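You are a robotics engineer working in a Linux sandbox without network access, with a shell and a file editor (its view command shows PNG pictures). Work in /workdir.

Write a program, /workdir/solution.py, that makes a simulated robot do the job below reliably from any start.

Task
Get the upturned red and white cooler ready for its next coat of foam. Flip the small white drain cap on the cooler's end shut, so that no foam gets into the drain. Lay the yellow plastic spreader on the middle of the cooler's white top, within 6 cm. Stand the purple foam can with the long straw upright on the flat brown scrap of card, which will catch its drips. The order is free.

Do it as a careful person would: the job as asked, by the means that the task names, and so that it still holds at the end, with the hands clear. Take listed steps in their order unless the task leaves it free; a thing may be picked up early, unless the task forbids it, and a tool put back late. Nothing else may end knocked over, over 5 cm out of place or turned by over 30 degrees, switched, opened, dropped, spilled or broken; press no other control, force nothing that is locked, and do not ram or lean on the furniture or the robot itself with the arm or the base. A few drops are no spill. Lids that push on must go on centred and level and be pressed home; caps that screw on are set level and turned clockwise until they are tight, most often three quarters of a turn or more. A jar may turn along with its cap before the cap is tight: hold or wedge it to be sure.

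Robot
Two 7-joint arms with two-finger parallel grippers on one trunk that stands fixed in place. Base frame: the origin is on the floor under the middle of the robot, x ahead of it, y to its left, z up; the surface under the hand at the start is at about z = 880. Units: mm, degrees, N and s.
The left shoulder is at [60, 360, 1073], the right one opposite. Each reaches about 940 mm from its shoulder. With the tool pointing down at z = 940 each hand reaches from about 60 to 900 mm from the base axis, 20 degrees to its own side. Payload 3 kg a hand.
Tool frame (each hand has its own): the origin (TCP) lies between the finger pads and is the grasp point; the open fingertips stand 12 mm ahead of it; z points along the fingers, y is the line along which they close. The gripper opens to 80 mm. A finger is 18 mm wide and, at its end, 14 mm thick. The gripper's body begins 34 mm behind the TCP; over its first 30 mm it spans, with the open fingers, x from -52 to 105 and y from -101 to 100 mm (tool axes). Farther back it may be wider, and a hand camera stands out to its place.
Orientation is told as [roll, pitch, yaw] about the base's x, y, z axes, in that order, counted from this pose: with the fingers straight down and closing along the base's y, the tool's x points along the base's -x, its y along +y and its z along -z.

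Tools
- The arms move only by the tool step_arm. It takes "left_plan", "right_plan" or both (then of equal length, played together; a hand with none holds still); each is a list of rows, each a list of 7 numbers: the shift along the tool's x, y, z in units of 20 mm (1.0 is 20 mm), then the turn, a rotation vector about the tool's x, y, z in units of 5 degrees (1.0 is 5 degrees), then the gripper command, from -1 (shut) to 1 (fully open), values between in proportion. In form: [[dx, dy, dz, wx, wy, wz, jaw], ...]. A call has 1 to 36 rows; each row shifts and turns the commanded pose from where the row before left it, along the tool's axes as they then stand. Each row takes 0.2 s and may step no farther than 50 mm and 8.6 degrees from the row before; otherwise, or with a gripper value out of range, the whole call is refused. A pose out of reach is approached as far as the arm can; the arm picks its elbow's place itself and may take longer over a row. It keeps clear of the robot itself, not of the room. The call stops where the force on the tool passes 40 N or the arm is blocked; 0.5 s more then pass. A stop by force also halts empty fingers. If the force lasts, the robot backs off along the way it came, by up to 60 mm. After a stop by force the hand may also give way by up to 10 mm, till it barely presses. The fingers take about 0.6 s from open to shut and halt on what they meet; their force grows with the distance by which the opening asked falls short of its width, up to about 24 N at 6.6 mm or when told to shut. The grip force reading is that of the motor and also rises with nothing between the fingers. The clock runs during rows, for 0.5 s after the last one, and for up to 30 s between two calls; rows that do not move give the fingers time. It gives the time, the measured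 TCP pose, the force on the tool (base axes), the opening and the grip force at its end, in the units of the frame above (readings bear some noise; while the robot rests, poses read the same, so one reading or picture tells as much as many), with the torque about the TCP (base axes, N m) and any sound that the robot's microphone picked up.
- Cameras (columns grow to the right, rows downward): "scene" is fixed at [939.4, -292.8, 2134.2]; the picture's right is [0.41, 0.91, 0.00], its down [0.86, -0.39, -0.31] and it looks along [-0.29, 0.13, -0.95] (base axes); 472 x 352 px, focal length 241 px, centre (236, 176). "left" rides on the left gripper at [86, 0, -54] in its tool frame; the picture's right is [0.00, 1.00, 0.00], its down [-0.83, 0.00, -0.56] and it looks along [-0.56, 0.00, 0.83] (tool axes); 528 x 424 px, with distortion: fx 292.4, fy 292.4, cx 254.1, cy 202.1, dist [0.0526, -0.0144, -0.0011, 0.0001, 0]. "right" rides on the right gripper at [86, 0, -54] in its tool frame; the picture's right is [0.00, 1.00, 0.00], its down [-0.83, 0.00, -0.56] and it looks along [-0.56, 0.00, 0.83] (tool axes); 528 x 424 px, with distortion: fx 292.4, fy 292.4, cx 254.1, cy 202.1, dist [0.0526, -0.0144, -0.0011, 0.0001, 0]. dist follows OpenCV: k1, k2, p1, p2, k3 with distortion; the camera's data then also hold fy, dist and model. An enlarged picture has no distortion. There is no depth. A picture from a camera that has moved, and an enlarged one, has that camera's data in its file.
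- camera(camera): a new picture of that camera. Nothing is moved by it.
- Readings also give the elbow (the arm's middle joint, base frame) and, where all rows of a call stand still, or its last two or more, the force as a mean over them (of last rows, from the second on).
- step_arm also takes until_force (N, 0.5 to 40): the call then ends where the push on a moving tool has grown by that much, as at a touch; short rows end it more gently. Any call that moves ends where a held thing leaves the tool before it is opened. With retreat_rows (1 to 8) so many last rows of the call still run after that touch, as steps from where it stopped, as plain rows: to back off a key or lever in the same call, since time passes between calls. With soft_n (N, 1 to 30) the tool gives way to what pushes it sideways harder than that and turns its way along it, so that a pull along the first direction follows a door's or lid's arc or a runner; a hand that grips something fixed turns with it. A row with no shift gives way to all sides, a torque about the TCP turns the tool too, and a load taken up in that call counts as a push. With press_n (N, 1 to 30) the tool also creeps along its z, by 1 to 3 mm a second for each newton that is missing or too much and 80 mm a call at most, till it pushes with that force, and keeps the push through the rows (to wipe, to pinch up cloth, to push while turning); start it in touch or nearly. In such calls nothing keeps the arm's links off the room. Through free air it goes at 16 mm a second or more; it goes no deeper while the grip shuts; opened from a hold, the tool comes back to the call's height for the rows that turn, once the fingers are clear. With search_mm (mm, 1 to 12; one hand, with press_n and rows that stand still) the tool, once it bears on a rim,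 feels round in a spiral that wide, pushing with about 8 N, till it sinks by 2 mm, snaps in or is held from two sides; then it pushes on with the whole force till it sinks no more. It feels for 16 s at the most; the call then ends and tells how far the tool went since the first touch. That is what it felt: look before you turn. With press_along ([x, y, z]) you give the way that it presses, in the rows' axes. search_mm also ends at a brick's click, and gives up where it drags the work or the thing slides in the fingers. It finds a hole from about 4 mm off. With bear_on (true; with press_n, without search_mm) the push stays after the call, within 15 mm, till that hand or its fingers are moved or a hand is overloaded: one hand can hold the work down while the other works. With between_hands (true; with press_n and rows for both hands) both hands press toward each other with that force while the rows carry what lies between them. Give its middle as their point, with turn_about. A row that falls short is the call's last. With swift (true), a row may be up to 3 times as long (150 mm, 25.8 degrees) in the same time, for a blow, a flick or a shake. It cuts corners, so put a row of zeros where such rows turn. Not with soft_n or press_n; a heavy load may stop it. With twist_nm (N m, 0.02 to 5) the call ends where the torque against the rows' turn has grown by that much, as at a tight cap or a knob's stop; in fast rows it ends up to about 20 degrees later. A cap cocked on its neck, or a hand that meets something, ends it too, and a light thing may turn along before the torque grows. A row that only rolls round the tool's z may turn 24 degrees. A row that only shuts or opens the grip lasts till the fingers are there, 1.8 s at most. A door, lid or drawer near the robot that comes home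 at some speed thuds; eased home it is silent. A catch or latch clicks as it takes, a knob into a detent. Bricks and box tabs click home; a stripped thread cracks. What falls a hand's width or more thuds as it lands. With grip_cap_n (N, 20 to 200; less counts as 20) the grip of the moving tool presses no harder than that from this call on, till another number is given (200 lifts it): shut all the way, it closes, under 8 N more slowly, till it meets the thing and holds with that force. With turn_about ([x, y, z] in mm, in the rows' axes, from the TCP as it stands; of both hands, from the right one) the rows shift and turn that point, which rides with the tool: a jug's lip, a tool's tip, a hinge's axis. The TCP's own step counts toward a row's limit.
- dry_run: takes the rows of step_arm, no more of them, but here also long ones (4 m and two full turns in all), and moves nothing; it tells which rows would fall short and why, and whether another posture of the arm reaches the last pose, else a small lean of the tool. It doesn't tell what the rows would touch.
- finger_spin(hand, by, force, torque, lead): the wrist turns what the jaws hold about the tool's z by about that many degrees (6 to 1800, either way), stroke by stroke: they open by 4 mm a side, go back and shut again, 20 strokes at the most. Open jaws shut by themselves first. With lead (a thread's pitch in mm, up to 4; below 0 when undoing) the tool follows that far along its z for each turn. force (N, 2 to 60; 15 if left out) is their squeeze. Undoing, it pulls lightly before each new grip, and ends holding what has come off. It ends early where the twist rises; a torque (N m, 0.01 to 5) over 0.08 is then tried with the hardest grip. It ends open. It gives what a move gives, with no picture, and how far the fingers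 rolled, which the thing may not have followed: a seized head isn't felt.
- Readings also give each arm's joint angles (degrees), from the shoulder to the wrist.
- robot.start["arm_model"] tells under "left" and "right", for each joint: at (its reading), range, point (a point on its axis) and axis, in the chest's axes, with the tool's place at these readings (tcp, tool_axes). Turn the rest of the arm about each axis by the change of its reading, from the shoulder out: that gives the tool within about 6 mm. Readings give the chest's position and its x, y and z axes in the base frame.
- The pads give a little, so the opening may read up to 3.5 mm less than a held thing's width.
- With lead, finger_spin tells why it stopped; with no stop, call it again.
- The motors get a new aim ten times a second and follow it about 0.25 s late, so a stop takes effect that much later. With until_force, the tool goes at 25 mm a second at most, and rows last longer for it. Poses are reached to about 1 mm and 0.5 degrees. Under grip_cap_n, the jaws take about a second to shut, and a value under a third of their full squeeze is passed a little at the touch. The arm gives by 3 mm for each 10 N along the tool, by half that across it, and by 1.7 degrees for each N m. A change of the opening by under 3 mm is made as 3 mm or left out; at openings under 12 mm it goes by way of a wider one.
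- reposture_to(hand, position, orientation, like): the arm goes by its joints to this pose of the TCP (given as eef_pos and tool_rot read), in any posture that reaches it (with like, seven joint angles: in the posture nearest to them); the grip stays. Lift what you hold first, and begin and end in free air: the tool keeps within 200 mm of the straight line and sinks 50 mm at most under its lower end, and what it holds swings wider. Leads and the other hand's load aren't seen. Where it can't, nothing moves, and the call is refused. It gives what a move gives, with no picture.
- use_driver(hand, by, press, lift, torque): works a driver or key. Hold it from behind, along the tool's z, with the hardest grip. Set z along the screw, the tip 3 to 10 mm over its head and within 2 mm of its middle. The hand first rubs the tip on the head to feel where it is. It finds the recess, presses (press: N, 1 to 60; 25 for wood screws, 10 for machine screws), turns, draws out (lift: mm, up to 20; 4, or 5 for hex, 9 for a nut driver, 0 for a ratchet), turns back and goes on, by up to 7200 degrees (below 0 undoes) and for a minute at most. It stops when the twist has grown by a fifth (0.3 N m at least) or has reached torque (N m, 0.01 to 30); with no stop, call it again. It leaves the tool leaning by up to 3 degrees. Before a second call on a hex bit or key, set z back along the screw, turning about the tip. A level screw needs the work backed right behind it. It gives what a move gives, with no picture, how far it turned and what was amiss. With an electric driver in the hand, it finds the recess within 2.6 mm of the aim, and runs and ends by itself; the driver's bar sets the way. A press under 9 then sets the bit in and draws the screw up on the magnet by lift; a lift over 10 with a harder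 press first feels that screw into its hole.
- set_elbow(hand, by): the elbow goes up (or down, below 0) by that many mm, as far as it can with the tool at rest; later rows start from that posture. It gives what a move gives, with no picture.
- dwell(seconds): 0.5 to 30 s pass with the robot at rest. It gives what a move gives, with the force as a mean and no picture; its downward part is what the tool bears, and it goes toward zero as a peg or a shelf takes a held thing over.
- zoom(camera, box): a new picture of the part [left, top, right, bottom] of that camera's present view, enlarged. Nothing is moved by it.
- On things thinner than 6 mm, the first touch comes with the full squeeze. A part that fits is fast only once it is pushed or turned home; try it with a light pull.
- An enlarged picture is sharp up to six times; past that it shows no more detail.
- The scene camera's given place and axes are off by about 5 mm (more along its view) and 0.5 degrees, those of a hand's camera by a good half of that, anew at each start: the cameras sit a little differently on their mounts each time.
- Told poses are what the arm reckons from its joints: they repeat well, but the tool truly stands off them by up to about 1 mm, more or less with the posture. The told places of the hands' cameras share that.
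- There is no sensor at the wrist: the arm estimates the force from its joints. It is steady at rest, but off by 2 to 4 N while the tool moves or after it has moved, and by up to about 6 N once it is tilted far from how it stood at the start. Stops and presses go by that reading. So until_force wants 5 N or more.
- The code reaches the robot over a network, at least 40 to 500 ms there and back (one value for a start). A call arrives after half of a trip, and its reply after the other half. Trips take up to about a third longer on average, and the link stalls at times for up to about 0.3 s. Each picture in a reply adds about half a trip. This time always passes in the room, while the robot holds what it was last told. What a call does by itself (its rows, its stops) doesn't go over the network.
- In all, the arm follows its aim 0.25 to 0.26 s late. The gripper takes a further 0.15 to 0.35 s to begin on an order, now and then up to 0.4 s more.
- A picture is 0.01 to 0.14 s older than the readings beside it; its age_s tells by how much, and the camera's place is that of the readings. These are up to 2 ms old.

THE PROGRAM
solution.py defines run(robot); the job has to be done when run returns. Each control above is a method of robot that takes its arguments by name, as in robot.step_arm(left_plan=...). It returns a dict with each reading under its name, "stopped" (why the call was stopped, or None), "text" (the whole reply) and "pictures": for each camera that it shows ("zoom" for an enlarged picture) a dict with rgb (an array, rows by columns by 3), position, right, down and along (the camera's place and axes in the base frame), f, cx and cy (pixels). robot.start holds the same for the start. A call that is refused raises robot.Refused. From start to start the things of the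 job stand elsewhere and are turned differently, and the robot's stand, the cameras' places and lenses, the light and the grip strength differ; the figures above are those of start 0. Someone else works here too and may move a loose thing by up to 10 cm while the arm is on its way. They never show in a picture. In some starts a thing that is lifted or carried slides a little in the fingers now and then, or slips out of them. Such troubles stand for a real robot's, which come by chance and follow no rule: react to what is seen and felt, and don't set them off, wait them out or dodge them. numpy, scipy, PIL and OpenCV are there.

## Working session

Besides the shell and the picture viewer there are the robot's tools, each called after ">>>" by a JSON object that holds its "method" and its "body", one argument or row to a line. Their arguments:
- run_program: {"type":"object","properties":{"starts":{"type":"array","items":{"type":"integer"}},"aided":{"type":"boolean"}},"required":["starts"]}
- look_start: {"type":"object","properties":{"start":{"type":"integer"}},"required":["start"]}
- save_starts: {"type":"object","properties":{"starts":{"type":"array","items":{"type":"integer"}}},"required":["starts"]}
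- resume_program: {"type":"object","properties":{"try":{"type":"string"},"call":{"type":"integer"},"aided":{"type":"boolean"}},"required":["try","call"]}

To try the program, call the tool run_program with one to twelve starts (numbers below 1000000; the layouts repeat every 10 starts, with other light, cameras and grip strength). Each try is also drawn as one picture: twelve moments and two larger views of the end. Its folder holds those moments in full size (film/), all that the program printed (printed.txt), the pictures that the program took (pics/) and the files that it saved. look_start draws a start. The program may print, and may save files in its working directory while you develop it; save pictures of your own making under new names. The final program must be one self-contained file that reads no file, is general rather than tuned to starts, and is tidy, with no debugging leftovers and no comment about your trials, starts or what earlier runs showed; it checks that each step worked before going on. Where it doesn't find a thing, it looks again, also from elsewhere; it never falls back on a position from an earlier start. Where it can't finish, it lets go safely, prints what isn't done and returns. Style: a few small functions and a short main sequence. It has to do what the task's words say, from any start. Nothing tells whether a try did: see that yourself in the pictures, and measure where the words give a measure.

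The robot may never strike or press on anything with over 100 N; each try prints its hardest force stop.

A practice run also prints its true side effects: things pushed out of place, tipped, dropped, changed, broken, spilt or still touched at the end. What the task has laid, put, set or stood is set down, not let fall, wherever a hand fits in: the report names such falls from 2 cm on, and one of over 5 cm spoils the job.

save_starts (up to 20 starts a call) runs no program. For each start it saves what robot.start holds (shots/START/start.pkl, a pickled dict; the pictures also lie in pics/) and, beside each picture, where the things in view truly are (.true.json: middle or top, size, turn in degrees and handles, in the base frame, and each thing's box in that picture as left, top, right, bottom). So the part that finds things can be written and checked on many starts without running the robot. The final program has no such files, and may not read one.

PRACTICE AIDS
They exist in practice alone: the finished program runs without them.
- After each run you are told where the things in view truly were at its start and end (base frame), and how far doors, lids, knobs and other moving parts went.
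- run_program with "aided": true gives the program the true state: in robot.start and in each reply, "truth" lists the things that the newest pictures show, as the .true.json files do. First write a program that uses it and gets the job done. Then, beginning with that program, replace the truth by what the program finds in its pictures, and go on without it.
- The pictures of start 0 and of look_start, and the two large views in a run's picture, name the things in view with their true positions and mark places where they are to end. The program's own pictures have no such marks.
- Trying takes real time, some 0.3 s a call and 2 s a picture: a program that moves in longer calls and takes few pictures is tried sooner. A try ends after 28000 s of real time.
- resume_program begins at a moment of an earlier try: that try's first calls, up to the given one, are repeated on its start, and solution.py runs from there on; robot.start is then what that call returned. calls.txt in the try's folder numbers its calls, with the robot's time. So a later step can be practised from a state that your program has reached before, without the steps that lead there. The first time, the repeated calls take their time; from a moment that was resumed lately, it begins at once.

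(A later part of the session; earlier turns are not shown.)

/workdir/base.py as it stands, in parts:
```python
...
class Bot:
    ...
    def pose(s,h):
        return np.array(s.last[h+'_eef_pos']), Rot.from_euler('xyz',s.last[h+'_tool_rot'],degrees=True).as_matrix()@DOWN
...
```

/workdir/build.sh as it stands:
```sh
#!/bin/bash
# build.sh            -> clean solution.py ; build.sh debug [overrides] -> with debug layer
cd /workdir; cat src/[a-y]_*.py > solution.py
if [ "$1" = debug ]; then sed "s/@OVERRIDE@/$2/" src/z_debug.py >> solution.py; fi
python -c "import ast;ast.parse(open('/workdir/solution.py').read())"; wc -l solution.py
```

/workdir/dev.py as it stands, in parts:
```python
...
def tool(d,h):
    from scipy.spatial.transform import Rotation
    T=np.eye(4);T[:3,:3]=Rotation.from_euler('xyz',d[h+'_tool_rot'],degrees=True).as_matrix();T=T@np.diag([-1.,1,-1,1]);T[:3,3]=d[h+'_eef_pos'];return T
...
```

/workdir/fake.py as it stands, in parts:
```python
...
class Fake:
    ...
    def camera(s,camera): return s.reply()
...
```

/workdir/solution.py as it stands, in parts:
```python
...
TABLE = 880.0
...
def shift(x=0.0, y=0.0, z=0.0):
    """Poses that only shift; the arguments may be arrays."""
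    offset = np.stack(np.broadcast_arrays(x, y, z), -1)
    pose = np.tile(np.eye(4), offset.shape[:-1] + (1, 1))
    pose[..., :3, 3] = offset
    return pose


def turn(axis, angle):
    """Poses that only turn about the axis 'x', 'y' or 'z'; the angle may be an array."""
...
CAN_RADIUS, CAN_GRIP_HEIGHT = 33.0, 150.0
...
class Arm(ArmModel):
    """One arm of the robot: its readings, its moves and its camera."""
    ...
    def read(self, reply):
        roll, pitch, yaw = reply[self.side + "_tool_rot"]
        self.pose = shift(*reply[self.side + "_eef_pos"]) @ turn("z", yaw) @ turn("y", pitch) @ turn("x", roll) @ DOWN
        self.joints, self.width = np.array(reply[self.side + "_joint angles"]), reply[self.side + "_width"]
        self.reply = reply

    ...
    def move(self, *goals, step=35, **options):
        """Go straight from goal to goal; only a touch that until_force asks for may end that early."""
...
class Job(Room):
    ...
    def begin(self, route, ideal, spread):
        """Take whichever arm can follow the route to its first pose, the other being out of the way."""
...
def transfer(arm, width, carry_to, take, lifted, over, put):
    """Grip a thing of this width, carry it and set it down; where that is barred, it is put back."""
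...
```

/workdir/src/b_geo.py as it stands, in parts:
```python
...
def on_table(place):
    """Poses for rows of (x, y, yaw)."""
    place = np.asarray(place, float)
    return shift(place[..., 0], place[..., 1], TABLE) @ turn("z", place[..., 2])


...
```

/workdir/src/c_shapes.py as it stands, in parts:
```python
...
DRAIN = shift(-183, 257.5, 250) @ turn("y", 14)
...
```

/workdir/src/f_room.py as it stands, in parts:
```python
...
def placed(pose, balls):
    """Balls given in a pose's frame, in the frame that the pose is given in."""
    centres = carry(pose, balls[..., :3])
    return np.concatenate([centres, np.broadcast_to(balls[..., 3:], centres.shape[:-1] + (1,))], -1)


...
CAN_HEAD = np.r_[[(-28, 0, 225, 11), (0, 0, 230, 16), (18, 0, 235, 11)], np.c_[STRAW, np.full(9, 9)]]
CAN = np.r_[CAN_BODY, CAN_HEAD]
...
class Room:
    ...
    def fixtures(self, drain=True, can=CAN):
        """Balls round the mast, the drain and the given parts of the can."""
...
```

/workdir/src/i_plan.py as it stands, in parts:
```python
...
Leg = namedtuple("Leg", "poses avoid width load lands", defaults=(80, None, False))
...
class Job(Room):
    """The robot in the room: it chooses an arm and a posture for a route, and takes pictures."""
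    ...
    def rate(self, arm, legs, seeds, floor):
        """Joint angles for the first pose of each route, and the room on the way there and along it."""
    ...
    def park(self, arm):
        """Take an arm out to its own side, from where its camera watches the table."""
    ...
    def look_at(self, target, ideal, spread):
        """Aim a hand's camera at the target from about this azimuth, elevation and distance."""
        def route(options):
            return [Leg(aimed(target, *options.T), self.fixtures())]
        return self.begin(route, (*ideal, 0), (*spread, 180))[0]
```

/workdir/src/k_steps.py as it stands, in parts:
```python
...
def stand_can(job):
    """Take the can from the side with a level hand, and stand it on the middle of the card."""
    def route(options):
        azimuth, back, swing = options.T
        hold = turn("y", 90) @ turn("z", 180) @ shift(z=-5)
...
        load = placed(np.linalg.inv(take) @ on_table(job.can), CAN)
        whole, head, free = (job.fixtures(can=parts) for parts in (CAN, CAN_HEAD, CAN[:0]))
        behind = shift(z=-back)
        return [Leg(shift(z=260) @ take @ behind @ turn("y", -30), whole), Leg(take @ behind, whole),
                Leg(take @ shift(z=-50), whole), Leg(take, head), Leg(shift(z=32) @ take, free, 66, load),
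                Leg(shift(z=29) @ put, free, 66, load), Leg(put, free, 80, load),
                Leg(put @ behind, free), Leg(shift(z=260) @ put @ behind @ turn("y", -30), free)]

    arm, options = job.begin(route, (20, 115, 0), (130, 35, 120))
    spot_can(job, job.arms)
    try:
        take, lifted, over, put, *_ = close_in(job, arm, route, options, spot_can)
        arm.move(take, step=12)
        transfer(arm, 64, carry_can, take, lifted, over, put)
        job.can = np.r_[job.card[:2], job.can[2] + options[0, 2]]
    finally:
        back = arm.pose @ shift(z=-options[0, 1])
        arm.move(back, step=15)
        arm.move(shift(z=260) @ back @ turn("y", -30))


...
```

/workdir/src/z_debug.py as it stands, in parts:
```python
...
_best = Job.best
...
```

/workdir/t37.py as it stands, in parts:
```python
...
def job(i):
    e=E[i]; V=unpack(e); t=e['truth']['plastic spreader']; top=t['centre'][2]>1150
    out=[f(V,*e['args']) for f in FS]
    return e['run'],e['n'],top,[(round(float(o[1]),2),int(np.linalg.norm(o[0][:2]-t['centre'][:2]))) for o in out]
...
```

```bash
cd /workdir; cat fake.py | head -90; cat fake2.py
```

```text
"""kinematic stand-in for the robot, for testing the planning offline"""
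import sys,pickle,numpy as np,io,contextlib
src=''.join(open(f).read() for f in sorted(__import__('glob').glob('/workdir/src/*_*.py'))).replace('@OVERRIDE@','')
exec(compile(src,'sol','exec'))
from dev import start_truth
class Fake:
    class Refused(Exception): pass
    def __init__(s,n,jit=0,seed=0):
        s.start=pickle.load(open(f'/workdir/shots/{n}/start.pkl','rb')); tr=start_truth(n); r=np.random.default_rng(seed)
        s.m={h:ArmModel(s.start,h) for h in('left','right')}; s.q={h:np.array(s.start[h+'_joint angles']) for h in s.m}; s.w={h:80. for h in s.m}
        g=lambda k,o=0:np.r_[tr[k]['centre'][:2],tr[k]['yaw']+o].astype(float)
        s.cooler=g('steel-belted cooler',-90)+(1,-4,0); s.P=dict(spreader=g('plastic spreader'),can=g('expanding foam can',180),card=g('scrap card'))
        room=Room(); room.cooler=s.cooler
        while jit:
            P={k:v+np.r_[r.uniform(-jit,jit,2),r.uniform(-180,180)] for k,v in s.P.items()}
            pts=dict(spreader=carry(on_table(P['spreader']),SPREADER[0]),card=carry(on_table(P['card']),CARD[0]),can=carry(on_table(P['can']),circle(33,100)[0]))
            ok=all(v[:,0].min()>s.cooler[0]-355 and room.cooler_gap(np.c_[v,np.zeros(len(v))])>(4 if k!='can' else 35) for k,v in pts.items())
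            if ok and np.linalg.norm((P['can']-P['card'])[:2])>100 and room.cooler_gap(placed(on_table(P['card']),CAN_BODY))>10 and room.cooler_gap(placed(on_table(P['can']),CAN))>10: s.P=P;break
        s.cap=132.; s.top=False; s.held=None; s.calls=0
    def T(s,h): return s.m[h].frames(s.q[h][None])[0][0]
    def reply(s,stopped=None):
        d=dict(stopped=stopped,text='',pictures=s.start['pictures'],t=0); s.calls+=1
        for h in s.m:
            T=s.T(h); d[h+'_eef_pos']=T[:3,3].round(1).tolist(); d[h+'_tool_rot']=Rotation.from_matrix((T@DOWN)[:3,:3]).as_euler('xyz',degrees=True).tolist()
            d[h+'_joint angles']=s.q[h].tolist(); d[h+'_width']=s.w[h]; d[h+'_ft_force']=[0,0,0]
        return d
    def camera(s,camera): return s.reply()
    def reposture_to(s,hand,position,orientation,like): s.q[hand]=np.array(like); return s.reply()
    def step_arm(s,left_plan=None,right_plan=None,until_force=None,**k):
        h='left' if left_plan else 'right'; T=s.T(h)
        for r in left_plan or right_plan:
            D=shift(*np.array(r[:3])*20); D[:3,:3]=Rotation.from_rotvec(np.array(r[3:6])*5,degrees=True).as_matrix(); T=T@D
            assert np.linalg.norm(r[:3])<=2.5 and np.linalg.norm(r[3:6])*5<=8.6
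            q,miss=s.m[h].solve(T[None],s.q[h][None],4); s.q[h]=q[0]
            w=(r[6]+1)*40
            if 'press_n' in k: s.P['spreader'][:2]+=(T@D-T)[:2,3]
            if w<5 and s.w[h]>70:
                for k,wd in(('spreader',27),('can',64)):
                    L=shift(z=314*(k=='spreader' and s.top))@on_table(s.P[k])
                    if np.linalg.norm((T-L)[:2,3])<50 and T[2,3]<L[2,3]+200: s.held=(k,np.linalg.inv(T)@L,wd)
            if w>40 and s.held:
                L=T@s.held[1]; s.P[s.held[0]]=np.r_[L[:2,3],np.degrees(np.arctan2(L[1,0],L[0,0]))]; s.top|=s.held[0]=='spreader' and L[2,3]>1100; s.held=None
            s.w[h]=s.held[2] if s.held else w
            if until_force and w<5 and not s.held: s.cap=0.
            if until_force and (T[2,3]<(893 if w>5 else 901)+314*(s.top and not s.held) or s.held and (T@s.held[1])[2,3]<(883 if s.held[0]=='can' else 1194)): return s.reply('touch')
        return s.reply()
def trial(n,jit=0,seed=0):
    f=Fake(n,jit,seed); G=globals()
    G['find_cooler']=lambda *a:(f.cooler,1); G['find_mount_error']=lambda *a:np.zeros(3)
    G['find_drain']=lambda v,near:(on_table(f.cooler)@DRAIN,f.cap,1)
    G['find_spreader']=lambda v,c,s,h=0:(f.P['spreader'],float((h>0)==f.top))
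    G['find_card']=lambda *a:(f.P['card'],1); G['find_can']=lambda *a:(f.P['can'][:2],1); G['find_straw']=lambda *a:(f.P['can'][2],1)
    print('=====',n,seed,f.cooler,f.P); run(f)
if __name__=='__main__':
    jit=int(sys.argv[1])
    for a in sys.argv[2:]: trial(int(a)%10,jit,int(a))
"""synthetic layouts from the ranges of the real ones"""
import fake
from fake import *
_init=Fake.__init__
def layout(seed):
    r=np.random.default_rng(seed); room=Room()
    room.cooler=np.r_[r.choice([620,670,720,770,820,870]),r.choice([-169,-119,-69,-19,31]),16.]
    while 1:
        u=lambda a,b,c,d:np.r_[room.cooler[:2]+(r.uniform(a,b),r.uniform(c,d)),r.uniform(-180,180)]
        P=dict(spreader=u(-320,-250,-230,50),can=u(-325,-185,350,515),card=u(-315,-195,185,475))
        pts=dict(spreader=carry(on_table(P['spreader']),SPREADER[0]),card=carry(on_table(P['card']),CARD[0]),can=carry(on_table(P['can']),circle(33,100)[0]))
        ok=all(v[:,0].min()>room.cooler[0]-360 and room.cooler_gap(np.c_[v,np.zeros(len(v))])>(4 if k!='can' else 35) for k,v in pts.items())
        if ok and 100<np.linalg.norm((P['can']-P['card'])[:2])<230 and room.cooler_gap(placed(on_table(P['card']),CAN_BODY))>10 and room.cooler_gap(placed(on_table(P['can']),CAN))>10: return room.cooler,P
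def init(s,n,jit,seed): _init(s,n); s.cooler,s.P=layout(seed)
Fake.__init__=init
if __name__=='__main__':
    for a in range(int(sys.argv[1]),int(sys.argv[2])): trial(a%10,0,a); sys.stdout.flush()
```

```bash
cd /workdir; cat src/[a-y]_*.py > solution.py; cat >> solution.py <<'E'

_slide = find_can_slide
def run(robot):
    global find_can_slide
    arm = Arm.__new__(Arm)
    arm.robot, arm.side, arm.jaw, arm.mount = robot, "right", 1.0, np.zeros(3)
    arm.read(robot.start)
    count = [0]
    def slide(view, tool):
        out = _slide(view, tool)
        tr = robot.camera(camera="right")["truth"]; tr = tr if isinstance(tr, list) else tr["things"]
        c = [t for t in tr if t["name"] == "expanding foam can"][0]
        count[0] += 1
        forced = count[0] > 2 and count[0] % 2
        print(f"slide {out} true {tool[2, 3] - TABLE - 150 - c['centre'][2] + 987:.0f} tilt {c['tilt']} at {c['centre']} {'FORCED' * forced}")
        return 30 if forced else out
    find_can_slide = slide
    take = arm.pose.copy()
    put = shift(609 - 576, 161 - 295, 3) @ shift(576, 295) @ turn("z", -24.8) @ shift(-576, -295) @ take
    transfer(arm, 64, carry_can, take, shift(z=32) @ take, shift(z=29) @ put, put)
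    arm.move(arm.pose @ shift(z=-100), step=15)
E
```

```text
(no output)
```

>>> {"method": "resume_program", "body": {
  "try": "018_start302",
  "call": 104,
  "aided": true
}}

```text
start 302: the program ran to its end; ended at 299 s after 61 calls; force stops 0; side effects: none; picture: runs/025_start302/film.png
truly, at the start (base frame, mm): drain cap middle [612.0, 34.0, 1132.0], turned to 132.0 degrees (shut 0.0, open 140.0); plastic spreader middle [610.0, -262.0, 884.0], turned 158.0 degrees; steel-belted cooler middle [869.0, -165.0, 1052.0], turned 106.0 degrees; expanding foam can middle [576.0, 295.0, 987.0], turned 160.0 degrees; scrap card middle [609.0, 161.0, 881.0], turned -81.0 degrees; straw tip middle [661.0, 264.0, 1218.0], slid to 0.0 (shut 0.0, open 8.0); foam trigger middle [593.0, 289.0, 1133.0], slid to -0.0 (shut 0.0, open 4.0)
truly, at the end (base frame, mm): drain cap middle [627.0, 15.0, 1130.0], turned to -0.0 degrees (shut 0.0, open 140.0); plastic spreader middle [854.0, -166.0, 1198.0], turned -155.0 degrees; steel-belted cooler middle [870.0, -164.0, 1052.0], turned 106.0 degrees; expanding foam can middle [607.0, 162.0, 989.0], turned 134.0 degrees; scrap card middle [609.0, 161.0, 881.0], turned -81.0 degrees; foam trigger middle [620.0, 149.0, 1135.0], slid to -0.0 (shut 0.0, open 4.0); straw tip middle [670.0, 97.0, 1221.0], slid to 0.0 (shut 0.0, open 8.0); drain end carrying handle middle [786.0, 124.0, 942.0], turned to -0.0 degrees (shut 0.0, open 168.0); crumb of old foam middle [728.0, 307.0, 883.0], turned 160.0 degrees; marker pen middle [787.0, 231.0, 889.0], turned 42.0 degrees; masking tape middle [600.0, 450.0, 892.0], turned 90.0 degrees; crumb of old foam middle [785.0, 322.0, 884.0], turned 110.0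 degrees; cleaner spray bottle trigger middle [610.0, 741.0, 1060.0], turned to -0.0 degrees (shut 0.0, open 20.0); lid middle [590.0, 620.0, 953.0], turned 90.0 degrees; wooden paint paddle middle [665.0, 550.0, 886.0], turned 92.0 degrees; cleaner spray bottle middle [600.0, 770.0, 992.0], turned 110.0 degrees
truly, parts that move: drain cap turns from 0 (shut) to 140 (open) degrees: 132 at the start, -0 to 132 on the way, -0 at the end; straw tip slides from 0 (shut) to 8 (open) mm: 0 at the start, 0 to 0 on the way, 0 at the end; foam trigger slides from 0 (shut) to 4 (open) mm: -0 at the start, -0 to -0 on the way, -0 at the end; drain end carrying handle turns from 0 (shut) to 168 (open) degrees: -0 at the start, -0 to -0 on the way, -0 at the end; cleaner spray bottle trigger turns from 0 (shut) to 20 (open) degrees: -0 at the start, -0 to -0 on the way, -0 at the end; cooler lid turns from 0 (shut) to 100 (open) degrees: -0 at the start, -0 to -0 on the way, -0 at the end
slide -4.0 true 0 tilt 0 at [576.0, 297.0, 1019.0] 
slide -4.0 true -0 tilt 1 at [584.0, 262.0, 1019.0] 
slide -3.0 true -0 tilt 0 at [593.0, 230.0, 1020.0] FORCED
slide -6.0 true -2 tilt 0 at [594.0, 230.0, 1021.0] 
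slide -5.0 true -2 tilt 0 at [601.0, 196.0, 1021.0] FORCED
slide 14.0 true 18 tilt 1 at [599.0, 196.0, 1000.0] 
slide -5.0 true -3 tilt 1 at [599.0, 195.0, 1021.0] FORCED
slide -5.0 true -2 tilt 1 at [599.0, 195.0, 1021.0] 
slide -4.0 true -2 tilt 0 at [607.0, 163.0, 1021.0] FORCED
slide -5.0 true -2 tilt 0 at [607.0, 162.0, 1021.0]
```

```bash
cd /workdir; ./build.sh
cat > t39.py <<'E'
import fake, fake2
from fake import *
import time
fake.say=lambda *a:None
def route_for(job,ALONG):
    def route(options):
        azimuth, back, swing, along, across = options.T
        hold = turn("y", 90) @ turn("z", 180) @ shift(z=-5)
        take = shift(*job.can[:2], TABLE + 150) @ turn("z", azimuth) @ hold
        put = on_table(job.card) @ shift(along, across, 153) @ turn("z", azimuth + swing - job.card[2]) @ hold
        load = placed(np.linalg.inv(take) @ on_table(job.can), CAN)
        whole, head, free = (job.fixtures(can=parts) for parts in (CAN, CAN_HEAD, CAN[:0]))
        behind = shift(z=-back)
        return [Leg(shift(z=260) @ take @ behind @ turn("y", -30), whole), Leg(take @ behind, whole),
                Leg(take @ shift(z=-50), whole), Leg(take, head), Leg(shift(z=32) @ take, free, 66, load),
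                Leg(shift(z=29) @ put, free, 66, load), Leg(put, free, 80, load),
                Leg(put @ behind, free), Leg(shift(z=260) @ put @ behind @ turn("y", -30), free)]
    return route
fake.find_mount_error=lambda *a:np.zeros(3)
Fake.__init__=fake2._init
for off in ((0,0),(3,-2),(6,-3),(6,3),(9,0)):
  for A,B in ((0,0),(14,0),(14,4)):
    res=[]
    for seed in range(3):
        f=Fake(3); job=Job(f); job.random=np.random.default_rng(seed)
        job.cooler=f.cooler; job.drain=on_table(f.cooler)@DRAIN; job.cap_angle=0; job.can=f.P['can']; job.card=f.P['card']+(*off,0)
        job.park(job.arms[1]); job.look_at((*job.can[:2],TABLE+170),(30,45,480),(25,8,70))
        route=route_for(job,A); arm=job.arms[0]
        r=fake._best(job,arm,route,(20,115,0,0,0),(130,35,120,A,B),500) or fake._best(job,arm,route,(20,115,0,0,0),(130,35,120,A,B),1500)
        res.append(r and (round(float(job.rate(arm,route(r[0]),r[1][None],-99)[1][0]),1),r[0][0,3:].round().tolist()))
    print(off,A,B,res,flush=True)
E
OMP_NUM_THREADS=1 timeout 570 python t39.py
```

```text
1009 solution.py
(0, 0) 0 0 [(2.8, [0.0, 0.0]), (2.8, [0.0, 0.0]), (2.8, [0.0, 0.0])]
(0, 0) 14 0 [(8.0, [-11.0, 0.0]), (6.2, [-7.0, 0.0]), (8.0, [-10.0, 0.0])]
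(0, 0) 14 4 [(10.5, [-11.0, -3.0]), (7.1, [-9.0, -0.0]), (11.2, [-13.0, -3.0])]
(3, -2) 0 0 [(0.5, [0.0, 0.0]), (0.5, [0.0, 0.0]), (0.5, [0.0, 0.0])]
(3, -2) 14 0 [(5.5, [-11.0, 0.0]), (4.4, [-9.0, 0.0]), (7.3, [-14.0, 0.0])]
(3, -2) 14 4 [(8.2, [-14.0, -2.0]), (3.9, [-7.0, -0.0]), (8.7, [-14.0, -3.0])]
(6, -3) 0 0 [None, None, None]
(6, -3) 14 0 [(4.9, [-14.0, 0.0]), (2.5, [-10.0, 0.0]), (4.9, [-14.0, 0.0])]
(6, -3) 14 4 [(5.4, [-13.0, -2.0]), (0.7, [-6.0, 1.0]), (6.6, [-14.0, -3.0])]
(6, 3) 0 0 [None, None, None]
(6, 3) 14 0 [(4.7, [-10.0, 0.0]), (4.6, [-10.0, 0.0]), (5.6, [-14.0, 0.0])]
(6, 3) 14 4 [(8.3, [-13.0, -4.0]), (3.9, [-10.0, 1.0]), (8.4, [-14.0, -3.0])]
(9, 0) 0 0 [None, None, None]
(9, 0) 14 0 [(2.8, [-12.0, 0.0]), (0.8, [-8.0, 0.0]), (2.7, [-12.0, 0.0])]
(9, 0) 14 4 [(4.6, [-12.0, -4.0]), (1.2, [-11.0, 1.0]), (5.7, [-14.0, -4.0])]
```

```bash
cd /workdir; python3 - <<'E'
p='src/k_steps.py'
s=open(p).read()
s=s.replace("        azimuth, back, swing = options.T\n","        azimuth, back, swing, along = options.T\n")
s=s.replace('''        put = shift(*job.card[:2], TABLE + CAN_GRIP_HEIGHT + 3) @ turn("z", azimuth + swing) @ hold
''','''        put = on_table(job.card) @ shift(along, 0, CAN_GRIP_HEIGHT + 3) @ turn("z", azimuth + swing - job.card[2]) @ hold
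''')
s=s.replace("job.begin(route, (20, 115, 0), (130, 35, 120))","job.begin(route, (20, 115, 0, 0), (130, 35, 120, 10))")
s=s.replace("job.can = np.r_[job.card[:2], job.can[2] + options[0, 2]]","job.can = np.r_[(put @ shift(z=5))[:2, 3], job.can[2] + options[0, 2]]")
open(p,'w').write(s)
p='fake.py'
s=open(p).read()
s=s.replace("    print('=====',n","    G['find_can_slide']=lambda *a:0\n    print('=====',n")
open(p,'w').write(s)
E
./build.sh; awk 'length>120{print FILENAME": "FNR": "length}' solution.py; sed -n '/^def stand_can/,/^CAP_STEP/p' solution.py
```

```text
1009 solution.py
solution.py: 955: 121
def stand_can(job):
    """Take the can from the side with a level hand, and stand it on the middle of the card."""
    def route(options):
        azimuth, back, swing, along = options.T
        hold = turn("y", 90) @ turn("z", 180) @ shift(z=-5)
        take = shift(*job.can[:2], TABLE + CAN_GRIP_HEIGHT) @ turn("z", azimuth) @ hold
        put = on_table(job.card) @ shift(along, 0, CAN_GRIP_HEIGHT + 3) @ turn("z", azimuth + swing - job.card[2]) @ hold
        load = placed(np.linalg.inv(take) @ on_table(job.can), CAN)
        whole, head, free = (job.fixtures(can=parts) for parts in (CAN, CAN_HEAD, CAN[:0]))
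        behind = shift(z=-back)
        return [Leg(shift(z=260) @ take @ behind @ turn("y", -30), whole), Leg(take @ behind, whole),
                Leg(take @ shift(z=-50), whole), Leg(take, head), Leg(shift(z=32) @ take, free, 66, load),
                Leg(shift(z=29) @ put, free, 66, load), Leg(put, free, 80, load),
                Leg(put @ behind, free), Leg(shift(z=260) @ put @ behind @ turn("y", -30), free)]

    arm, options = job.begin(route, (20, 115, 0, 0), (130, 35, 120, 10))
    spot_can(job, job.arms)
    try:
        take, lifted, over, put, *_ = close_in(job, arm, route, options, spot_can)
        arm.move(take, step=12)
        transfer(arm, 64, carry_can, take, lifted, over, put)
        job.can = np.r_[(put @ shift(z=5))[:2, 3], job.can[2] + options[0, 2]]
    finally:
        back = arm.pose @ shift(z=-options[0, 1])
        arm.move(back, step=15)
        arm.move(shift(z=260) @ back @ turn("y", -30))


# ---------------------------------------------------------------- the job

CAP_STEP = "shut the drain cap", cap_is_shut, shut_cap
```

```bash
cd /workdir; python3 - <<'E'
p='src/k_steps.py'
s=open(p).read()
s=s.replace('''        put = on_table(job.card) @ shift(along, 0, CAN_GRIP_HEIGHT + 3) @ turn("z", azimuth + swing - job.card[2]) @ hold
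''','''        on_card = on_table(job.card) @ shift(along, 0, CAN_GRIP_HEIGHT + 3)
        put = on_card @ turn("z", azimuth + swing - job.card[2]) @ hold
''')
open(p,'w').write(s)
E
./build.sh; awk 'length>120{print FILENAME": "FNR": "length}' solution.py; python -m pyflakes solution.py 2>&1 | head; cp solution.py final_v2.py
(OMP_NUM_THREADS=1 timeout 500 python fake2.py 100 106 > f1.txt 2>&1; grep -E "=====|All done|Not done|Trying|Nothing|Error" f1.txt | cut -c1-100)
```

```text
1010 solution.py
python3.13: No module named pyflakes
===== 0 100 [820.  31.  16.] {'spreader': array([568. , -92.6,  21. ]), 'can': array([632.2, 521.6, 
All done.
===== 1 101 [670.  31.  16.] {'spreader': array([374.3, -56.9, -46.5]), 'can': array([352.7, 422.3, 
All done.
===== 2 102 [ 720. -169.   16.] {'spreader': array([ 446.1, -221.8,  -62.2]), 'can': array([514.7, 3
All done.
===== 3 103 [ 770. -119.   16.] {'spreader': array([ 497.7, -181.6,  -56.9]), 'can': array([466.1, 2
All done.
===== 4 104 [820.  31.  16.] {'spreader': array([ 548.5, -138.5, -134.9]), 'can': array([547.5, 505.
All done.
===== 5 105 [670. -19.  16.] {'spreader': array([412.5, -23.8, -92. ]), 'can': array([356.8, 490.7, 
All done.
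```

>>> {"method": "run_program", "body": {
  "starts": [410,5521,63112,774203,8834,19565,2046,30877,419908,52739,641357,7213]
}}

```text
start 410: the program ran to its end; ended at 154 s after 96 calls; force stops 0; side effects: none; picture: runs/026_start410/film.png
truly, at the start (base frame, mm): drain cap middle [562.0, 84.0, 1132.0], turned to 132.0 degrees (shut 0.0, open 140.0); plastic spreader middle [521.0, -327.0, 884.0], turned 120.0 degrees; steel-belted cooler middle [819.0, -115.0, 1052.0], turned 106.0 degrees; expanding foam can middle [629.0, 290.0, 987.0], turned 8.0 degrees; scrap card middle [530.0, 237.0, 881.0], turned -81.0 degrees; straw tip middle [539.0, 278.0, 1218.0], slid to 0.0 (shut 0.0, open 8.0); foam trigger middle [611.0, 288.0, 1133.0], slid to -0.0 (shut 0.0, open 4.0)
truly, at the end (base frame, mm): drain cap middle [577.0, 65.0, 1130.0], turned to -0.0 degrees (shut 0.0, open 140.0); plastic spreader middle [806.0, -111.0, 1198.0], turned -153.0 degrees; steel-belted cooler middle [819.0, -114.0, 1052.0], turned 106.0 degrees; expanding foam can middle [534.0, 239.0, 989.0], turned 8.0 degrees; scrap card middle [530.0, 237.0, 881.0], turned -81.0 degrees; straw tip middle [445.0, 226.0, 1221.0], slid to 0.0 (shut 0.0, open 8.0); lid middle [540.0, 670.0, 953.0], turned 90.0 degrees
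truly, parts that move: drain cap turns from 0 (shut) to 140 (open) degrees: 132 at the start, -0 to 132 on the way, -0 at the end; straw tip slides from 0 (shut) to 8 (open) mm: 0 at the start, 0 to 0 on the way, 0 at the end; foam trigger slides from 0 (shut) to 4 (open) mm: -0 at the start, -0 to -0 on the way, -0 at the end; cleaner spray bottle trigger turns from 0 (shut) to 20 (open) degrees: -0 at the start, -0 to -0 on the way, -0 at the end; drain end carrying handle turns from 0 (shut) to 168 (open) degrees: -0 at the start, -0 to -0 on the way, -0 at the end; cooler lid turns from 0 (shut) to 100 (open) degrees: -0 at the start, -0 to -0 on the way, -0 at the end; plain end carrying handle turns from 0 (shut) to 168 (open) degrees: -0 at the start, -0 to -0 on the way, -0 at the end
All done.

start 5521: the program ran to its end; ended at 165 s after 96 calls; force stops 0; side effects: none; picture: runs/026_start5521/film.png
truly, at the start (base frame, mm): drain cap middle [462.0, 84.0, 1132.0], turned to 132.0 degrees (shut 0.0, open 140.0); plastic spreader middle [431.0, -86.0, 884.0], turned 96.0 degrees; steel-belted cooler middle [719.0, -115.0, 1052.0], turned 106.0 degrees; expanding foam can middle [415.0, 300.0, 987.0], turned -91.0 degrees; scrap card middle [516.0, 319.0, 881.0], turned 89.0 degrees; straw tip middle [417.0, 390.0, 1218.0], slid to 0.0 (shut 0.0, open 8.0); foam trigger middle [415.0, 318.0, 1133.0], slid to -0.0 (shut 0.0, open 4.0)
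truly, at the end (base frame, mm): drain cap middle [476.0, 64.0, 1130.0], turned to -0.0 degrees (shut 0.0, open 140.0); plastic spreader middle [698.0, -118.0, 1198.0], turned 74.0 degrees; steel-belted cooler middle [719.0, -114.0, 1052.0], turned 106.0 degrees; expanding foam can middle [514.0, 317.0, 989.0], turned -96.0 degrees; scrap card middle [516.0, 319.0, 881.0], turned 89.0 degrees; straw tip middle [523.0, 407.0, 1221.0], slid to 0.0 (shut 0.0, open 8.0); foam trigger middle [516.0, 335.0, 1135.0], slid to -0.0 (shut 0.0, open 4.0); lid middle [440.0, 670.0, 953.0], turned 90.0 degrees
truly, parts that move: drain cap turns from 0 (shut) to 140 (open) degrees: 132 at the start, -0 to 132 on the way, -0 at the end; straw tip slides from 0 (shut) to 8 (open) mm: 0 at the start, 0 to 0 on the way, 0 at the end; foam trigger slides from 0 (shut) to 4 (open) mm: -0 at the start, -0 to -0 on the way, -0 at the end; cleaner spray bottle trigger turns from 0 (shut) to 20 (open) degrees: -0 at the start, -0 to -0 on the way, -0 at the end; drain end carrying handle turns from 0 (shut) to 168 (open) degrees: -0 at the start, -0 to -0 on the way, -0 at the end; cooler lid turns from 0 (shut) to 100 (open) degrees: -0 at the start, -0 to -0 on the way, -0 at the end
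All done.

start 63112: the program ran to its end; ended at 196 s after 98 calls; force stops 0; side effects: none; picture: runs/026_start63112/film.png
truly, at the start (base frame, mm): drain cap middle [612.0, 34.0, 1132.0], turned to 132.0 degrees (shut 0.0, open 140.0); plastic spreader middle [610.0, -262.0, 884.0], turned 158.0 degrees; steel-belted cooler middle [869.0, -165.0, 1052.0], turned 106.0 degrees; expanding foam can middle [576.0, 295.0, 987.0], turned 160.0 degrees; scrap card middle [609.0, 161.0, 881.0], turned -81.0 degrees; straw tip middle [661.0, 264.0, 1218.0], slid to 0.0 (shut 0.0, open 8.0); foam trigger middle [593.0, 289.0, 1133.0], slid to -0.0 (shut 0.0, open 4.0)
truly, at the end (base frame, mm): drain cap middle [627.0, 15.0, 1130.0], turned to -0.0 degrees (shut 0.0, open 140.0); plastic spreader middle [854.0, -164.0, 1198.0], turned -169.0 degrees; steel-belted cooler middle [870.0, -164.0, 1052.0], turned 106.0 degrees; expanding foam can middle [607.0, 156.0, 989.0], turned 123.0 degrees; scrap card middle [609.0, 161.0, 881.0], turned -81.0 degrees; straw tip middle [655.0, 80.0, 1221.0], slid to 0.0 (shut 0.0, open 8.0); lid middle [590.0, 620.0, 953.0], turned 90.0 degrees
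truly, parts that move: drain cap turns from 0 (shut) to 140 (open) degrees: 132 at the start, -0 to 132 on the way, -0 at the end; straw tip slides from 0 (shut) to 8 (open) mm: 0 at the start, 0 to 0 on the way, 0 at the end; foam trigger slides from 0 (shut) to 4 (open) mm: -0 at the start, -0 to -0 on the way, -0 at the end; cleaner spray bottle trigger turns from 0 (shut) to 20 (open) degrees: -0 at the start, -0 to -0 on the way, -0 at the end; drain end carrying handle turns from 0 (shut) to 168 (open) degrees: -0 at the start, -0 to -0 on the way, -0 at the end; cooler lid turns from 0 (shut) to 100 (open) degrees: -0 at the start, -0 to -0 on the way, -0 at the end
All done.

start 774203: the program ran to its end; ended at 171 s after 101 calls; force stops 0; side effects: none; picture: runs/026_start774203/film.png
truly, at the start (base frame, mm): drain cap middle [512.0, 234.0, 1132.0], turned to 132.0 degrees (shut 0.0, open 140.0); plastic spreader middle [474.0, -145.0, 884.0], turned -46.0 degrees; steel-belted cooler middle [769.0, 35.0, 1052.0], turned 106.0 degrees; expanding foam can middle [451.0, 404.0, 987.0], turned 73.0 degrees; scrap card middle [491.0, 221.0, 881.0], turned -67.0 degrees; straw tip middle [425.0, 317.0, 1218.0], slid to 0.0 (shut 0.0, open 8.0); foam trigger middle [446.0, 387.0, 1133.0], slid to -0.0 (shut 0.0, open 4.0)
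truly, at the end (base frame, mm): drain cap middle [526.0, 214.0, 1130.0], turned to -0.0 degrees (shut 0.0, open 140.0); plastic spreader middle [762.0, 29.0, 1198.0], turned 28.0 degrees; steel-belted cooler middle [769.0, 36.0, 1052.0], turned 106.0 degrees; expanding foam can middle [493.0, 229.0, 989.0], turned 53.0 degrees; scrap card middle [491.0, 221.0, 881.0], turned -67.0 degrees; straw tip middle [438.0, 157.0, 1221.0], slid to 0.0 (shut 0.0, open 8.0); foam trigger middle [482.0, 214.0, 1135.0], slid to -0.0 (shut 0.0, open 4.0)
truly, parts that move: drain cap turns from 0 (shut) to 140 (open) degrees: 132 at the start, -0 to 132 on the way, -0 at the end; straw tip slides from 0 (shut) to 8 (open) mm: 0 at the start, 0 to 0 on the way, 0 at the end; foam trigger slides from 0 (shut) to 4 (open) mm: -0 at the start, -0 to -0 on the way, -0 at the end; drain end carrying handle turns from 0 (shut) to 168 (open) degrees: -0 at the start, -0 to -0 on the way, -0 at the end; cooler lid turns from 0 (shut) to 100 (open) degrees: -0 at the start, -0 to -0 on the way, -0 at the end; plain end carrying handle turns from 0 (shut) to 168 (open) degrees: -0 at the start, -0 to -0 on the way, -0 at the end
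All done.

start 8834: the program ran to its end; ended at 201 s after 112 calls; force stops 0; side effects: none; picture: runs/026_start8834/film.png
truly, at the start (base frame, mm): drain cap middle [512.0, 34.0, 1132.0], turned to 132.0 degrees (shut 0.0, open 140.0); plastic spreader middle [481.0, -207.0, 884.0], turned -92.0 degrees; steel-belted cooler middle [769.0, -165.0, 1052.0], turned 106.0 degrees; expanding foam can middle [523.0, 316.0, 987.0], turned -34.0 degrees; scrap card middle [544.0, 155.0, 881.0], turned 172.0 degrees; straw tip middle [448.0, 366.0, 1218.0], slid to 0.0 (shut 0.0, open 8.0); foam trigger middle [508.0, 326.0, 1133.0], slid to -0.0 (shut 0.0, open 4.0)
truly, at the end (base frame, mm): drain cap middle [527.0, 15.0, 1130.0], turned to -0.0 degrees (shut 0.0, open 140.0); plastic spreader middle [754.0, -170.0, 1198.0], turned -131.0 degrees; steel-belted cooler middle [769.0, -164.0, 1052.0], turned 106.0 degrees; expanding foam can middle [544.0, 157.0, 989.0], turned -65.0 degrees; scrap card middle [544.0, 155.0, 881.0], turned 172.0 degrees; lid middle [490.0, 620.0, 953.0], turned 90.0 degrees; straw tip middle [506.0, 239.0, 1221.0], slid to 0.0 (shut 0.0, open 8.0); cleaner spray bottle middle [500.0, 770.0, 992.0], turned 110.0 degrees
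truly, parts that move: drain cap turns from 0 (shut) to 140 (open) degrees: 132 at the start, -0 to 132 on the way, -0 at the end; straw tip slides from 0 (shut) to 8 (open) mm: 0 at the start, 0 to 0 on the way, 0 at the end; foam trigger slides from 0 (shut) to 4 (open) mm: -0 at the start, -0 to -0 on the way, -0 at the end; cleaner spray bottle trigger turns from 0 (shut) to 20 (open) degrees: -0 at the start, -0 to -0 on the way, -0 at the end; drain end carrying handle turns from 0 (shut) to 168 (open) degrees: -0 at the start, -0 to -0 on the way, -0 at the end; cooler lid turns from 0 (shut) to 100 (open) degrees: -0 at the start, -0 to -0 on the way, -0 at the end; plain end carrying handle turns from 0 (shut) to 168 (open) degrees: -0 at the start, -0 to -0 on the way, -0 at the end
Trying to lay the spreader on the cooler: the right arm didn't get there (stopped in row 10 (right hand): the held thing left the tool; the commanded pose is now the measured one)
All done.

start 19565: the program ran to its end; ended at 198 s after 91 calls; force stops 0; side effects: none; picture: runs/026_start19565/film.png
truly, at the start (base frame, mm): drain cap middle [362.0, 84.0, 1132.0], turned to 132.0 degrees (shut 0.0, open 140.0); plastic spreader middle [342.0, -131.0, 884.0], turned -53.0 degrees; steel-belted cooler middle [619.0, -115.0, 1052.0], turned 106.0 degrees; expanding foam can middle [384.0, 352.0, 987.0], turned 157.0 degrees; scrap card middle [383.0, 233.0, 881.0], turned 150.0 degrees; straw tip middle [467.0, 317.0, 1218.0], slid to 0.0 (shut 0.0, open 8.0); foam trigger middle [401.0, 345.0, 1133.0], slid to -0.0 (shut 0.0, open 4.0)
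truly, at the end (base frame, mm): drain cap middle [376.0, 64.0, 1130.0], turned to -0.0 degrees (shut 0.0, open 140.0); plastic spreader middle [608.0, -111.0, 1198.0], turned 5.0 degrees; steel-belted cooler middle [619.0, -114.0, 1052.0], turned 106.0 degrees; expanding foam can middle [387.0, 228.0, 989.0], turned 129.0 degrees; scrap card middle [383.0, 233.0, 881.0], turned 150.0 degrees; lid middle [340.0, 670.0, 953.0], turned 90.0 degrees
truly, parts that move: drain cap turns from 0 (shut) to 140 (open) degrees: 132 at the start, -0 to 132 on the way, -0 at the end; straw tip slides from 0 (shut) to 8 (open) mm: 0 at the start, 0 to 0 on the way, 0 at the end; foam trigger slides from 0 (shut) to 4 (open) mm: -0 at the start, -0 to -0 on the way, -0 at the end; cleaner spray bottle trigger turns from 0 (shut) to 20 (open) degrees: -0 at the start, -0 to -0 on the way, -0 at the end; drain end carrying handle turns from 0 (shut) to 168 (open) degrees: -0 at the start, -0 to -0 on the way, -0 at the end; cooler lid turns from 0 (shut) to 100 (open) degrees: -0 at the start, -0 to -0 on the way, -0 at the end
All done.

start 2046: the program ran to its end; ended at 204 s after 97 calls; force stops 0; side effects: none; picture: runs/026_start2046/film.png
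truly, at the start (base frame, mm): drain cap middle [412.0, 134.0, 1132.0], turned to 132.0 degrees (shut 0.0, open 140.0); plastic spreader middle [378.0, -237.0, 884.0], turned -37.0 degrees; steel-belted cooler middle [669.0, -65.0, 1052.0], turned 106.0 degrees; expanding foam can middle [388.0, 377.0, 987.0], turned -113.0 degrees; scrap card middle [384.0, 217.0, 881.0], turned 110.0 degrees; straw tip middle [424.0, 460.0, 1218.0], slid to 0.0 (shut 0.0, open 8.0); foam trigger middle [395.0, 394.0, 1133.0], slid to -0.0 (shut 0.0, open 4.0)
truly, at the end (base frame, mm): drain cap middle [427.0, 116.0, 1130.0], turned to -0.0 degrees (shut 0.0, open 140.0); plastic spreader middle [659.0, -68.0, 1198.0], turned -100.0 degrees; steel-belted cooler middle [670.0, -64.0, 1052.0], turned 106.0 degrees; expanding foam can middle [387.0, 222.0, 989.0], turned -129.0 degrees; scrap card middle [384.0, 217.0, 881.0], turned 110.0 degrees; straw tip middle [444.0, 292.0, 1221.0], slid to 0.0 (shut 0.0, open 8.0)
truly, parts that move: drain cap turns from 0 (shut) to 140 (open) degrees: 132 at the start, -0 to 132 on the way, -0 at the end; straw tip slides from 0 (shut) to 8 (open) mm: 0 at the start, 0 to 0 on the way, 0 at the end; foam trigger slides from 0 (shut) to 4 (open) mm: -0 at the start, -0 to -0 on the way, -0 at the end; drain end carrying handle turns from 0 (shut) to 168 (open) degrees: -0 at the start, -0 to -0 on the way, -0 at the end; cooler lid turns from 0 (shut) to 100 (open) degrees: -0 at the start, -0 to -0 on the way, -0 at the end; plain end carrying handle turns from 0 (shut) to 168 (open) degrees: -0 at the start, -0 to -0 on the way, -0 at the end; cleaner spray bottle trigger turns from 0 (shut) to 20 (open) degrees: -0 at the start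, -0 to -0 on the way, -0 at the end
All done.

start 30877: the program ran to its end; ended at 166 s after 106 calls; force stops 0; side effects: none; picture: runs/026_start30877/film.png
truly, at the start (base frame, mm): drain cap middle [462.0, 185.0, 1132.0], turned to 132.0 degrees (shut 0.0, open 140.0); plastic spreader middle [421.0, -152.0, 884.0], turned 68.0 degrees; steel-belted cooler middle [719.0, -14.0, 1052.0], turned 106.0 degrees; expanding foam can middle [447.0, 487.0, 987.0], turned 174.0 degrees; scrap card middle [413.0, 277.0, 881.0], turned -1.0 degrees; straw tip middle [537.0, 478.0, 1218.0], slid to 0.0 (shut 0.0, open 8.0); foam trigger middle [465.0, 485.0, 1133.0], slid to -0.0 (shut 0.0, open 4.0)
truly, at the end (base frame, mm): drain cap middle [476.0, 164.0, 1130.0], turned to -0.0 degrees (shut 0.0, open 140.0); plastic spreader middle [705.0, -21.0, 1198.0], turned -179.0 degrees; steel-belted cooler middle [719.0, -14.0, 1052.0], turned 106.0 degrees; expanding foam can middle [409.0, 271.0, 989.0], turned 154.0 degrees; scrap card middle [413.0, 277.0, 881.0], turned -1.0 degrees; straw tip middle [491.0, 231.0, 1221.0], slid to 0.0 (shut 0.0, open 8.0); lid middle [440.0, 770.0, 953.0], turned 90.0 degrees
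truly, parts that move: drain cap turns from 0 (shut) to 140 (open) degrees: 132 at the start, -0 to 132 on the way, -0 at the end; straw tip slides from 0 (shut) to 8 (open) mm: 0 at the start, 0 to 0 on the way, 0 at the end; foam trigger slides from 0 (shut) to 4 (open) mm: -0 at the start, -0 to -0 on the way, -0 at the end; cleaner spray bottle trigger turns from 0 (shut) to 20 (open) degrees: -0 at the start, -0 to -0 on the way, -0 at the end; drain end carrying handle turns from 0 (shut) to 168 (open) degrees: -0 at the start, -0 to -0 on the way, -0 at the end; cooler lid turns from 0 (shut) to 100 (open) degrees: -0 at the start, -0 to -0 on the way, -0 at the end; tool case clasp turns from 0 (shut) to 75 (open) degrees: 0 at the start, 0 to 0 on the way, 0 at the end
All done.

start 419908: the program ran to its end; ended at 177 s after 99 calls; force stops 0; side effects: none; picture: runs/026_start419908/film.png
truly, at the start (base frame, mm): drain cap middle [512.0, 34.0, 1132.0], turned to 132.0 degrees (shut 0.0, open 140.0); plastic spreader middle [483.0, -311.0, 884.0], turned 173.0 degrees; steel-belted cooler middle [769.0, -165.0, 1052.0], turned 106.0 degrees; expanding foam can middle [456.0, 194.0, 987.0], turned -174.0 degrees; scrap card middle [538.0, 295.0, 881.0], turned -175.0 degrees; straw tip middle [546.0, 203.0, 1218.0], slid to 0.0 (shut 0.0, open 8.0); foam trigger middle [474.0, 196.0, 1133.0], slid to -0.0 (shut 0.0, open 4.0)
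truly, at the end (base frame, mm): drain cap middle [526.0, 14.0, 1130.0], turned to -0.0 degrees (shut 0.0, open 140.0); plastic spreader middle [748.0, -166.0, 1198.0], turned -13.0 degrees; steel-belted cooler middle [769.0, -164.0, 1052.0], turned 106.0 degrees; expanding foam can middle [537.0, 295.0, 989.0], turned 175.0 degrees; scrap card middle [538.0, 295.0, 881.0], turned -175.0 degrees; lid middle [490.0, 620.0, 953.0], turned 90.0 degrees
truly, parts that move: drain cap turns from 0 (shut) to 140 (open) degrees: 132 at the start, -0 to 132 on the way, -0 at the end; straw tip slides from 0 (shut) to 8 (open) mm: 0 at the start, 0 to 0 on the way, 0 at the end; foam trigger slides from 0 (shut) to 4 (open) mm: -0 at the start, -0 to -0 on the way, -0 at the end; cleaner spray bottle trigger turns from 0 (shut) to 20 (open) degrees: -0 at the start, -0 to -0 on the way, -0 at the end; drain end carrying handle turns from 0 (shut) to 168 (open) degrees: -0 at the start, -0 to -0 on the way, -0 at the end; cooler lid turns from 0 (shut) to 100 (open) degrees: -0 at the start, -0 to -0 on the way, -0 at the end
All done.

start 52739: the program ran to its end; ended at 175 s after 97 calls; force stops 0; side effects: none; picture: runs/026_start52739/film.png
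truly, at the start (base frame, mm): drain cap middle [462.0, 185.0, 1132.0], turned to 132.0 degrees (shut 0.0, open 140.0); plastic spreader middle [409.0, -159.0, 884.0], turned -107.0 degrees; steel-belted cooler middle [719.0, -14.0, 1052.0], turned 106.0 degrees; expanding foam can middle [492.0, 463.0, 987.0], turned 145.0 degrees; scrap card middle [434.0, 318.0, 881.0], turned -40.0 degrees; straw tip middle [566.0, 411.0, 1218.0], slid to 0.0 (shut 0.0, open 8.0); foam trigger middle [507.0, 453.0, 1133.0], slid to -0.0 (shut 0.0, open 4.0)
truly, at the end (base frame, mm): drain cap middle [476.0, 165.0, 1130.0], turned to -0.0 degrees (shut 0.0, open 140.0); plastic spreader middle [709.0, -15.0, 1198.0], turned 7.0 degrees; steel-belted cooler middle [719.0, -14.0, 1052.0], turned 106.0 degrees; expanding foam can middle [437.0, 320.0, 989.0], turned 137.0 degrees; scrap card middle [434.0, 318.0, 881.0], turned -40.0 degrees; foam trigger middle [451.0, 307.0, 1135.0], slid to -0.0 (shut 0.0, open 4.0)
truly, parts that move: drain cap turns from 0 (shut) to 140 (open) degrees: 132 at the start, -0 to 132 on the way, -0 at the end; straw tip slides from 0 (shut) to 8 (open) mm: 0 at the start, 0 to 0 on the way, 0 at the end; foam trigger slides from 0 (shut) to 4 (open) mm: -0 at the start, -0 to -0 on the way, -0 at the end; drain end carrying handle turns from 0 (shut) to 168 (open) degrees: -0 at the start, -0 to -0 on the way, -0 at the end; cooler lid turns from 0 (shut) to 100 (open) degrees: -0 at the start, -0 to -0 on the way, -0 at the end; cleaner spray bottle trigger turns from 0 (shut) to 20 (open) degrees: -0 at the start, -0 to -0 on the way, -0 at the end
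All done.

start 641357: the program ran to its end; ended at 174 s after 98 calls; force stops 0; side effects: none; picture: runs/026_start641357/film.png
truly, at the start (base frame, mm): drain cap middle [462.0, 184.0, 1132.0], turned to 132.0 degrees (shut 0.0, open 140.0); plastic spreader middle [421.0, -152.0, 884.0], turned 68.0 degrees; steel-belted cooler middle [719.0, -15.0, 1052.0], turned 106.0 degrees; expanding foam can middle [447.0, 487.0, 987.0], turned 174.0 degrees; scrap card middle [413.0, 277.0, 881.0], turned -1.0 degrees; straw tip middle [537.0, 478.0, 1218.0], slid to 0.0 (shut 0.0, open 8.0); foam trigger middle [465.0, 485.0, 1133.0], slid to -0.0 (shut 0.0, open 4.0)
truly, at the end (base frame, mm): drain cap middle [476.0, 164.0, 1130.0], turned to -0.0 degrees (shut 0.0, open 140.0); plastic spreader middle [707.0, -17.0, 1198.0], turned -157.0 degrees; steel-belted cooler middle [719.0, -14.0, 1052.0], turned 106.0 degrees; expanding foam can middle [412.0, 277.0, 989.0], turned 158.0 degrees; scrap card middle [413.0, 277.0, 881.0], turned -1.0 degrees
truly, parts that move: drain cap turns from 0 (shut) to 140 (open) degrees: 132 at the start, -0 to 132 on the way, -0 at the end; straw tip slides from 0 (shut) to 8 (open) mm: 0 at the start, 0 to 0 on the way, 0 at the end; foam trigger slides from 0 (shut) to 4 (open) mm: -0 at the start, -0 to -0 on the way, -0 at the end; drain end carrying handle turns from 0 (shut) to 168 (open) degrees: -0 at the start, -0 to -0 on the way, -0 at the end; cooler lid turns from 0 (shut) to 100 (open) degrees: -0 at the start, -0 to -0 on the way, -0 at the end; cooler latch turns from 0 (shut) to 90 (open) degrees: -0 at the start, -0 to -0 on the way, -0 at the end
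All done.

start 7213: the program ran to its end; ended at 191 s after 106 calls; force stops 0; side effects: none; picture: runs/026_start7213/film.png
truly, at the start (base frame, mm): drain cap middle [512.0, 235.0, 1132.0], turned to 132.0 degrees (shut 0.0, open 140.0); plastic spreader middle [475.0, -145.0, 884.0], turned -46.0 degrees; steel-belted cooler middle [769.0, 36.0, 1052.0], turned 106.0 degrees; expanding foam can middle [451.0, 404.0, 987.0], turned 73.0 degrees; scrap card middle [491.0, 221.0, 881.0], turned -67.0 degrees; straw tip middle [425.0, 317.0, 1218.0], slid to 0.0 (shut 0.0, open 8.0); foam trigger middle [446.0, 387.0, 1133.0], slid to -0.0 (shut 0.0, open 4.0)
truly, at the end (base frame, mm): drain cap middle [526.0, 214.0, 1130.0], turned to -0.0 degrees (shut 0.0, open 140.0); plastic spreader middle [741.0, 36.0, 1198.0], turned 27.0 degrees; steel-belted cooler middle [769.0, 36.0, 1052.0], turned 106.0 degrees; expanding foam can middle [493.0, 222.0, 989.0], turned 51.0 degrees; scrap card middle [491.0, 221.0, 881.0], turned -67.0 degrees; straw tip middle [437.0, 152.0, 1221.0], slid to -0.0 (shut 0.0, open 8.0); foam trigger middle [482.0, 208.0, 1135.0], slid to -0.0 (shut 0.0, open 4.0)
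truly, parts that move: drain cap turns from 0 (shut) to 140 (open) degrees: 132 at the start, -0 to 132 on the way, -0 at the end; straw tip slides from 0 (shut) to 8 (open) mm: 0 at the start, 0 to 0 on the way, -0 at the end; foam trigger slides from 0 (shut) to 4 (open) mm: -0 at the start, -0 to -0 on the way, -0 at the end; drain end carrying handle turns from 0 (shut) to 168 (open) degrees: -0 at the start, -0 to -0 on the way, -0 at the end; cooler lid turns from 0 (shut) to 100 (open) degrees: -0 at the start, -0 to -0 on the way, -0 at the end
All done.
```

```bash
cd /workdir
cat > seq.py <<'E'
import sys,glob
for d in sorted(glob.glob(sys.argv[1])):
    s=''.join({'camera':'c','step_arm':'S','reposture_to':'r'}.get(l.split()[-1],'') for l in open(d+'/calls.txt') if l.strip())
    print(d.split('start')[1].rjust(7),s[-62:])
E
python seq.py 'runs/026_*'
```

```text
  19565 rScScSSSSSSSSSccrccccrrccSccSccSSScScScScScSSSSSSrrccccccccrcc
   2046 ScScSSSSSSSSSccrccccrrrrccSccSccSSScScScScScSSSSSrrccccccccrcc
  30877 cSSSSSSSSSccrrccccrrccSccSccSSScScScScScScScSSSSSrrccccccccrcc
    410 rrrScScSSSSSSSSSccrrccccrrccSccSccSSScScScScSSSSSrccccccccrrcc
 419908 ScScSSSSSSSSSSccrrccccrrccSccSccSSScScScScScSSSSSrccccccccrrcc
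  52739 ScScScSSSSSSSSSccrrccccrccSccSccSSScScScScScSSSSSrccccccccrrcc
   5521 rScScSSSSSSSSSSccrrccccrrrccSccSccSSScScScScSSSSSrccccccccrrcc
  63112 rScScScSSSSSSSSSccrrccccrccSccSccSSScScScScScSSSSSrccccccccrcc
 641357 cScSSSSSSSSSccrccccrrccSccSccSSScScScScScScScSSSSSrccccccccrcc
   7213 SSSSSSSSSccrrccccrrccSccSccSccSSScScScScScScSSSSSrrccccccccrcc
 774203 cScSSSSSSSSSccrrccccrrccSccSccSSScScScScScScSSSSSrrccccccccrcc
   8834 crScScSSSSSSSSSccrccccrrccSccSccSSScScScScScSSSSSrrccccccccrcc
```

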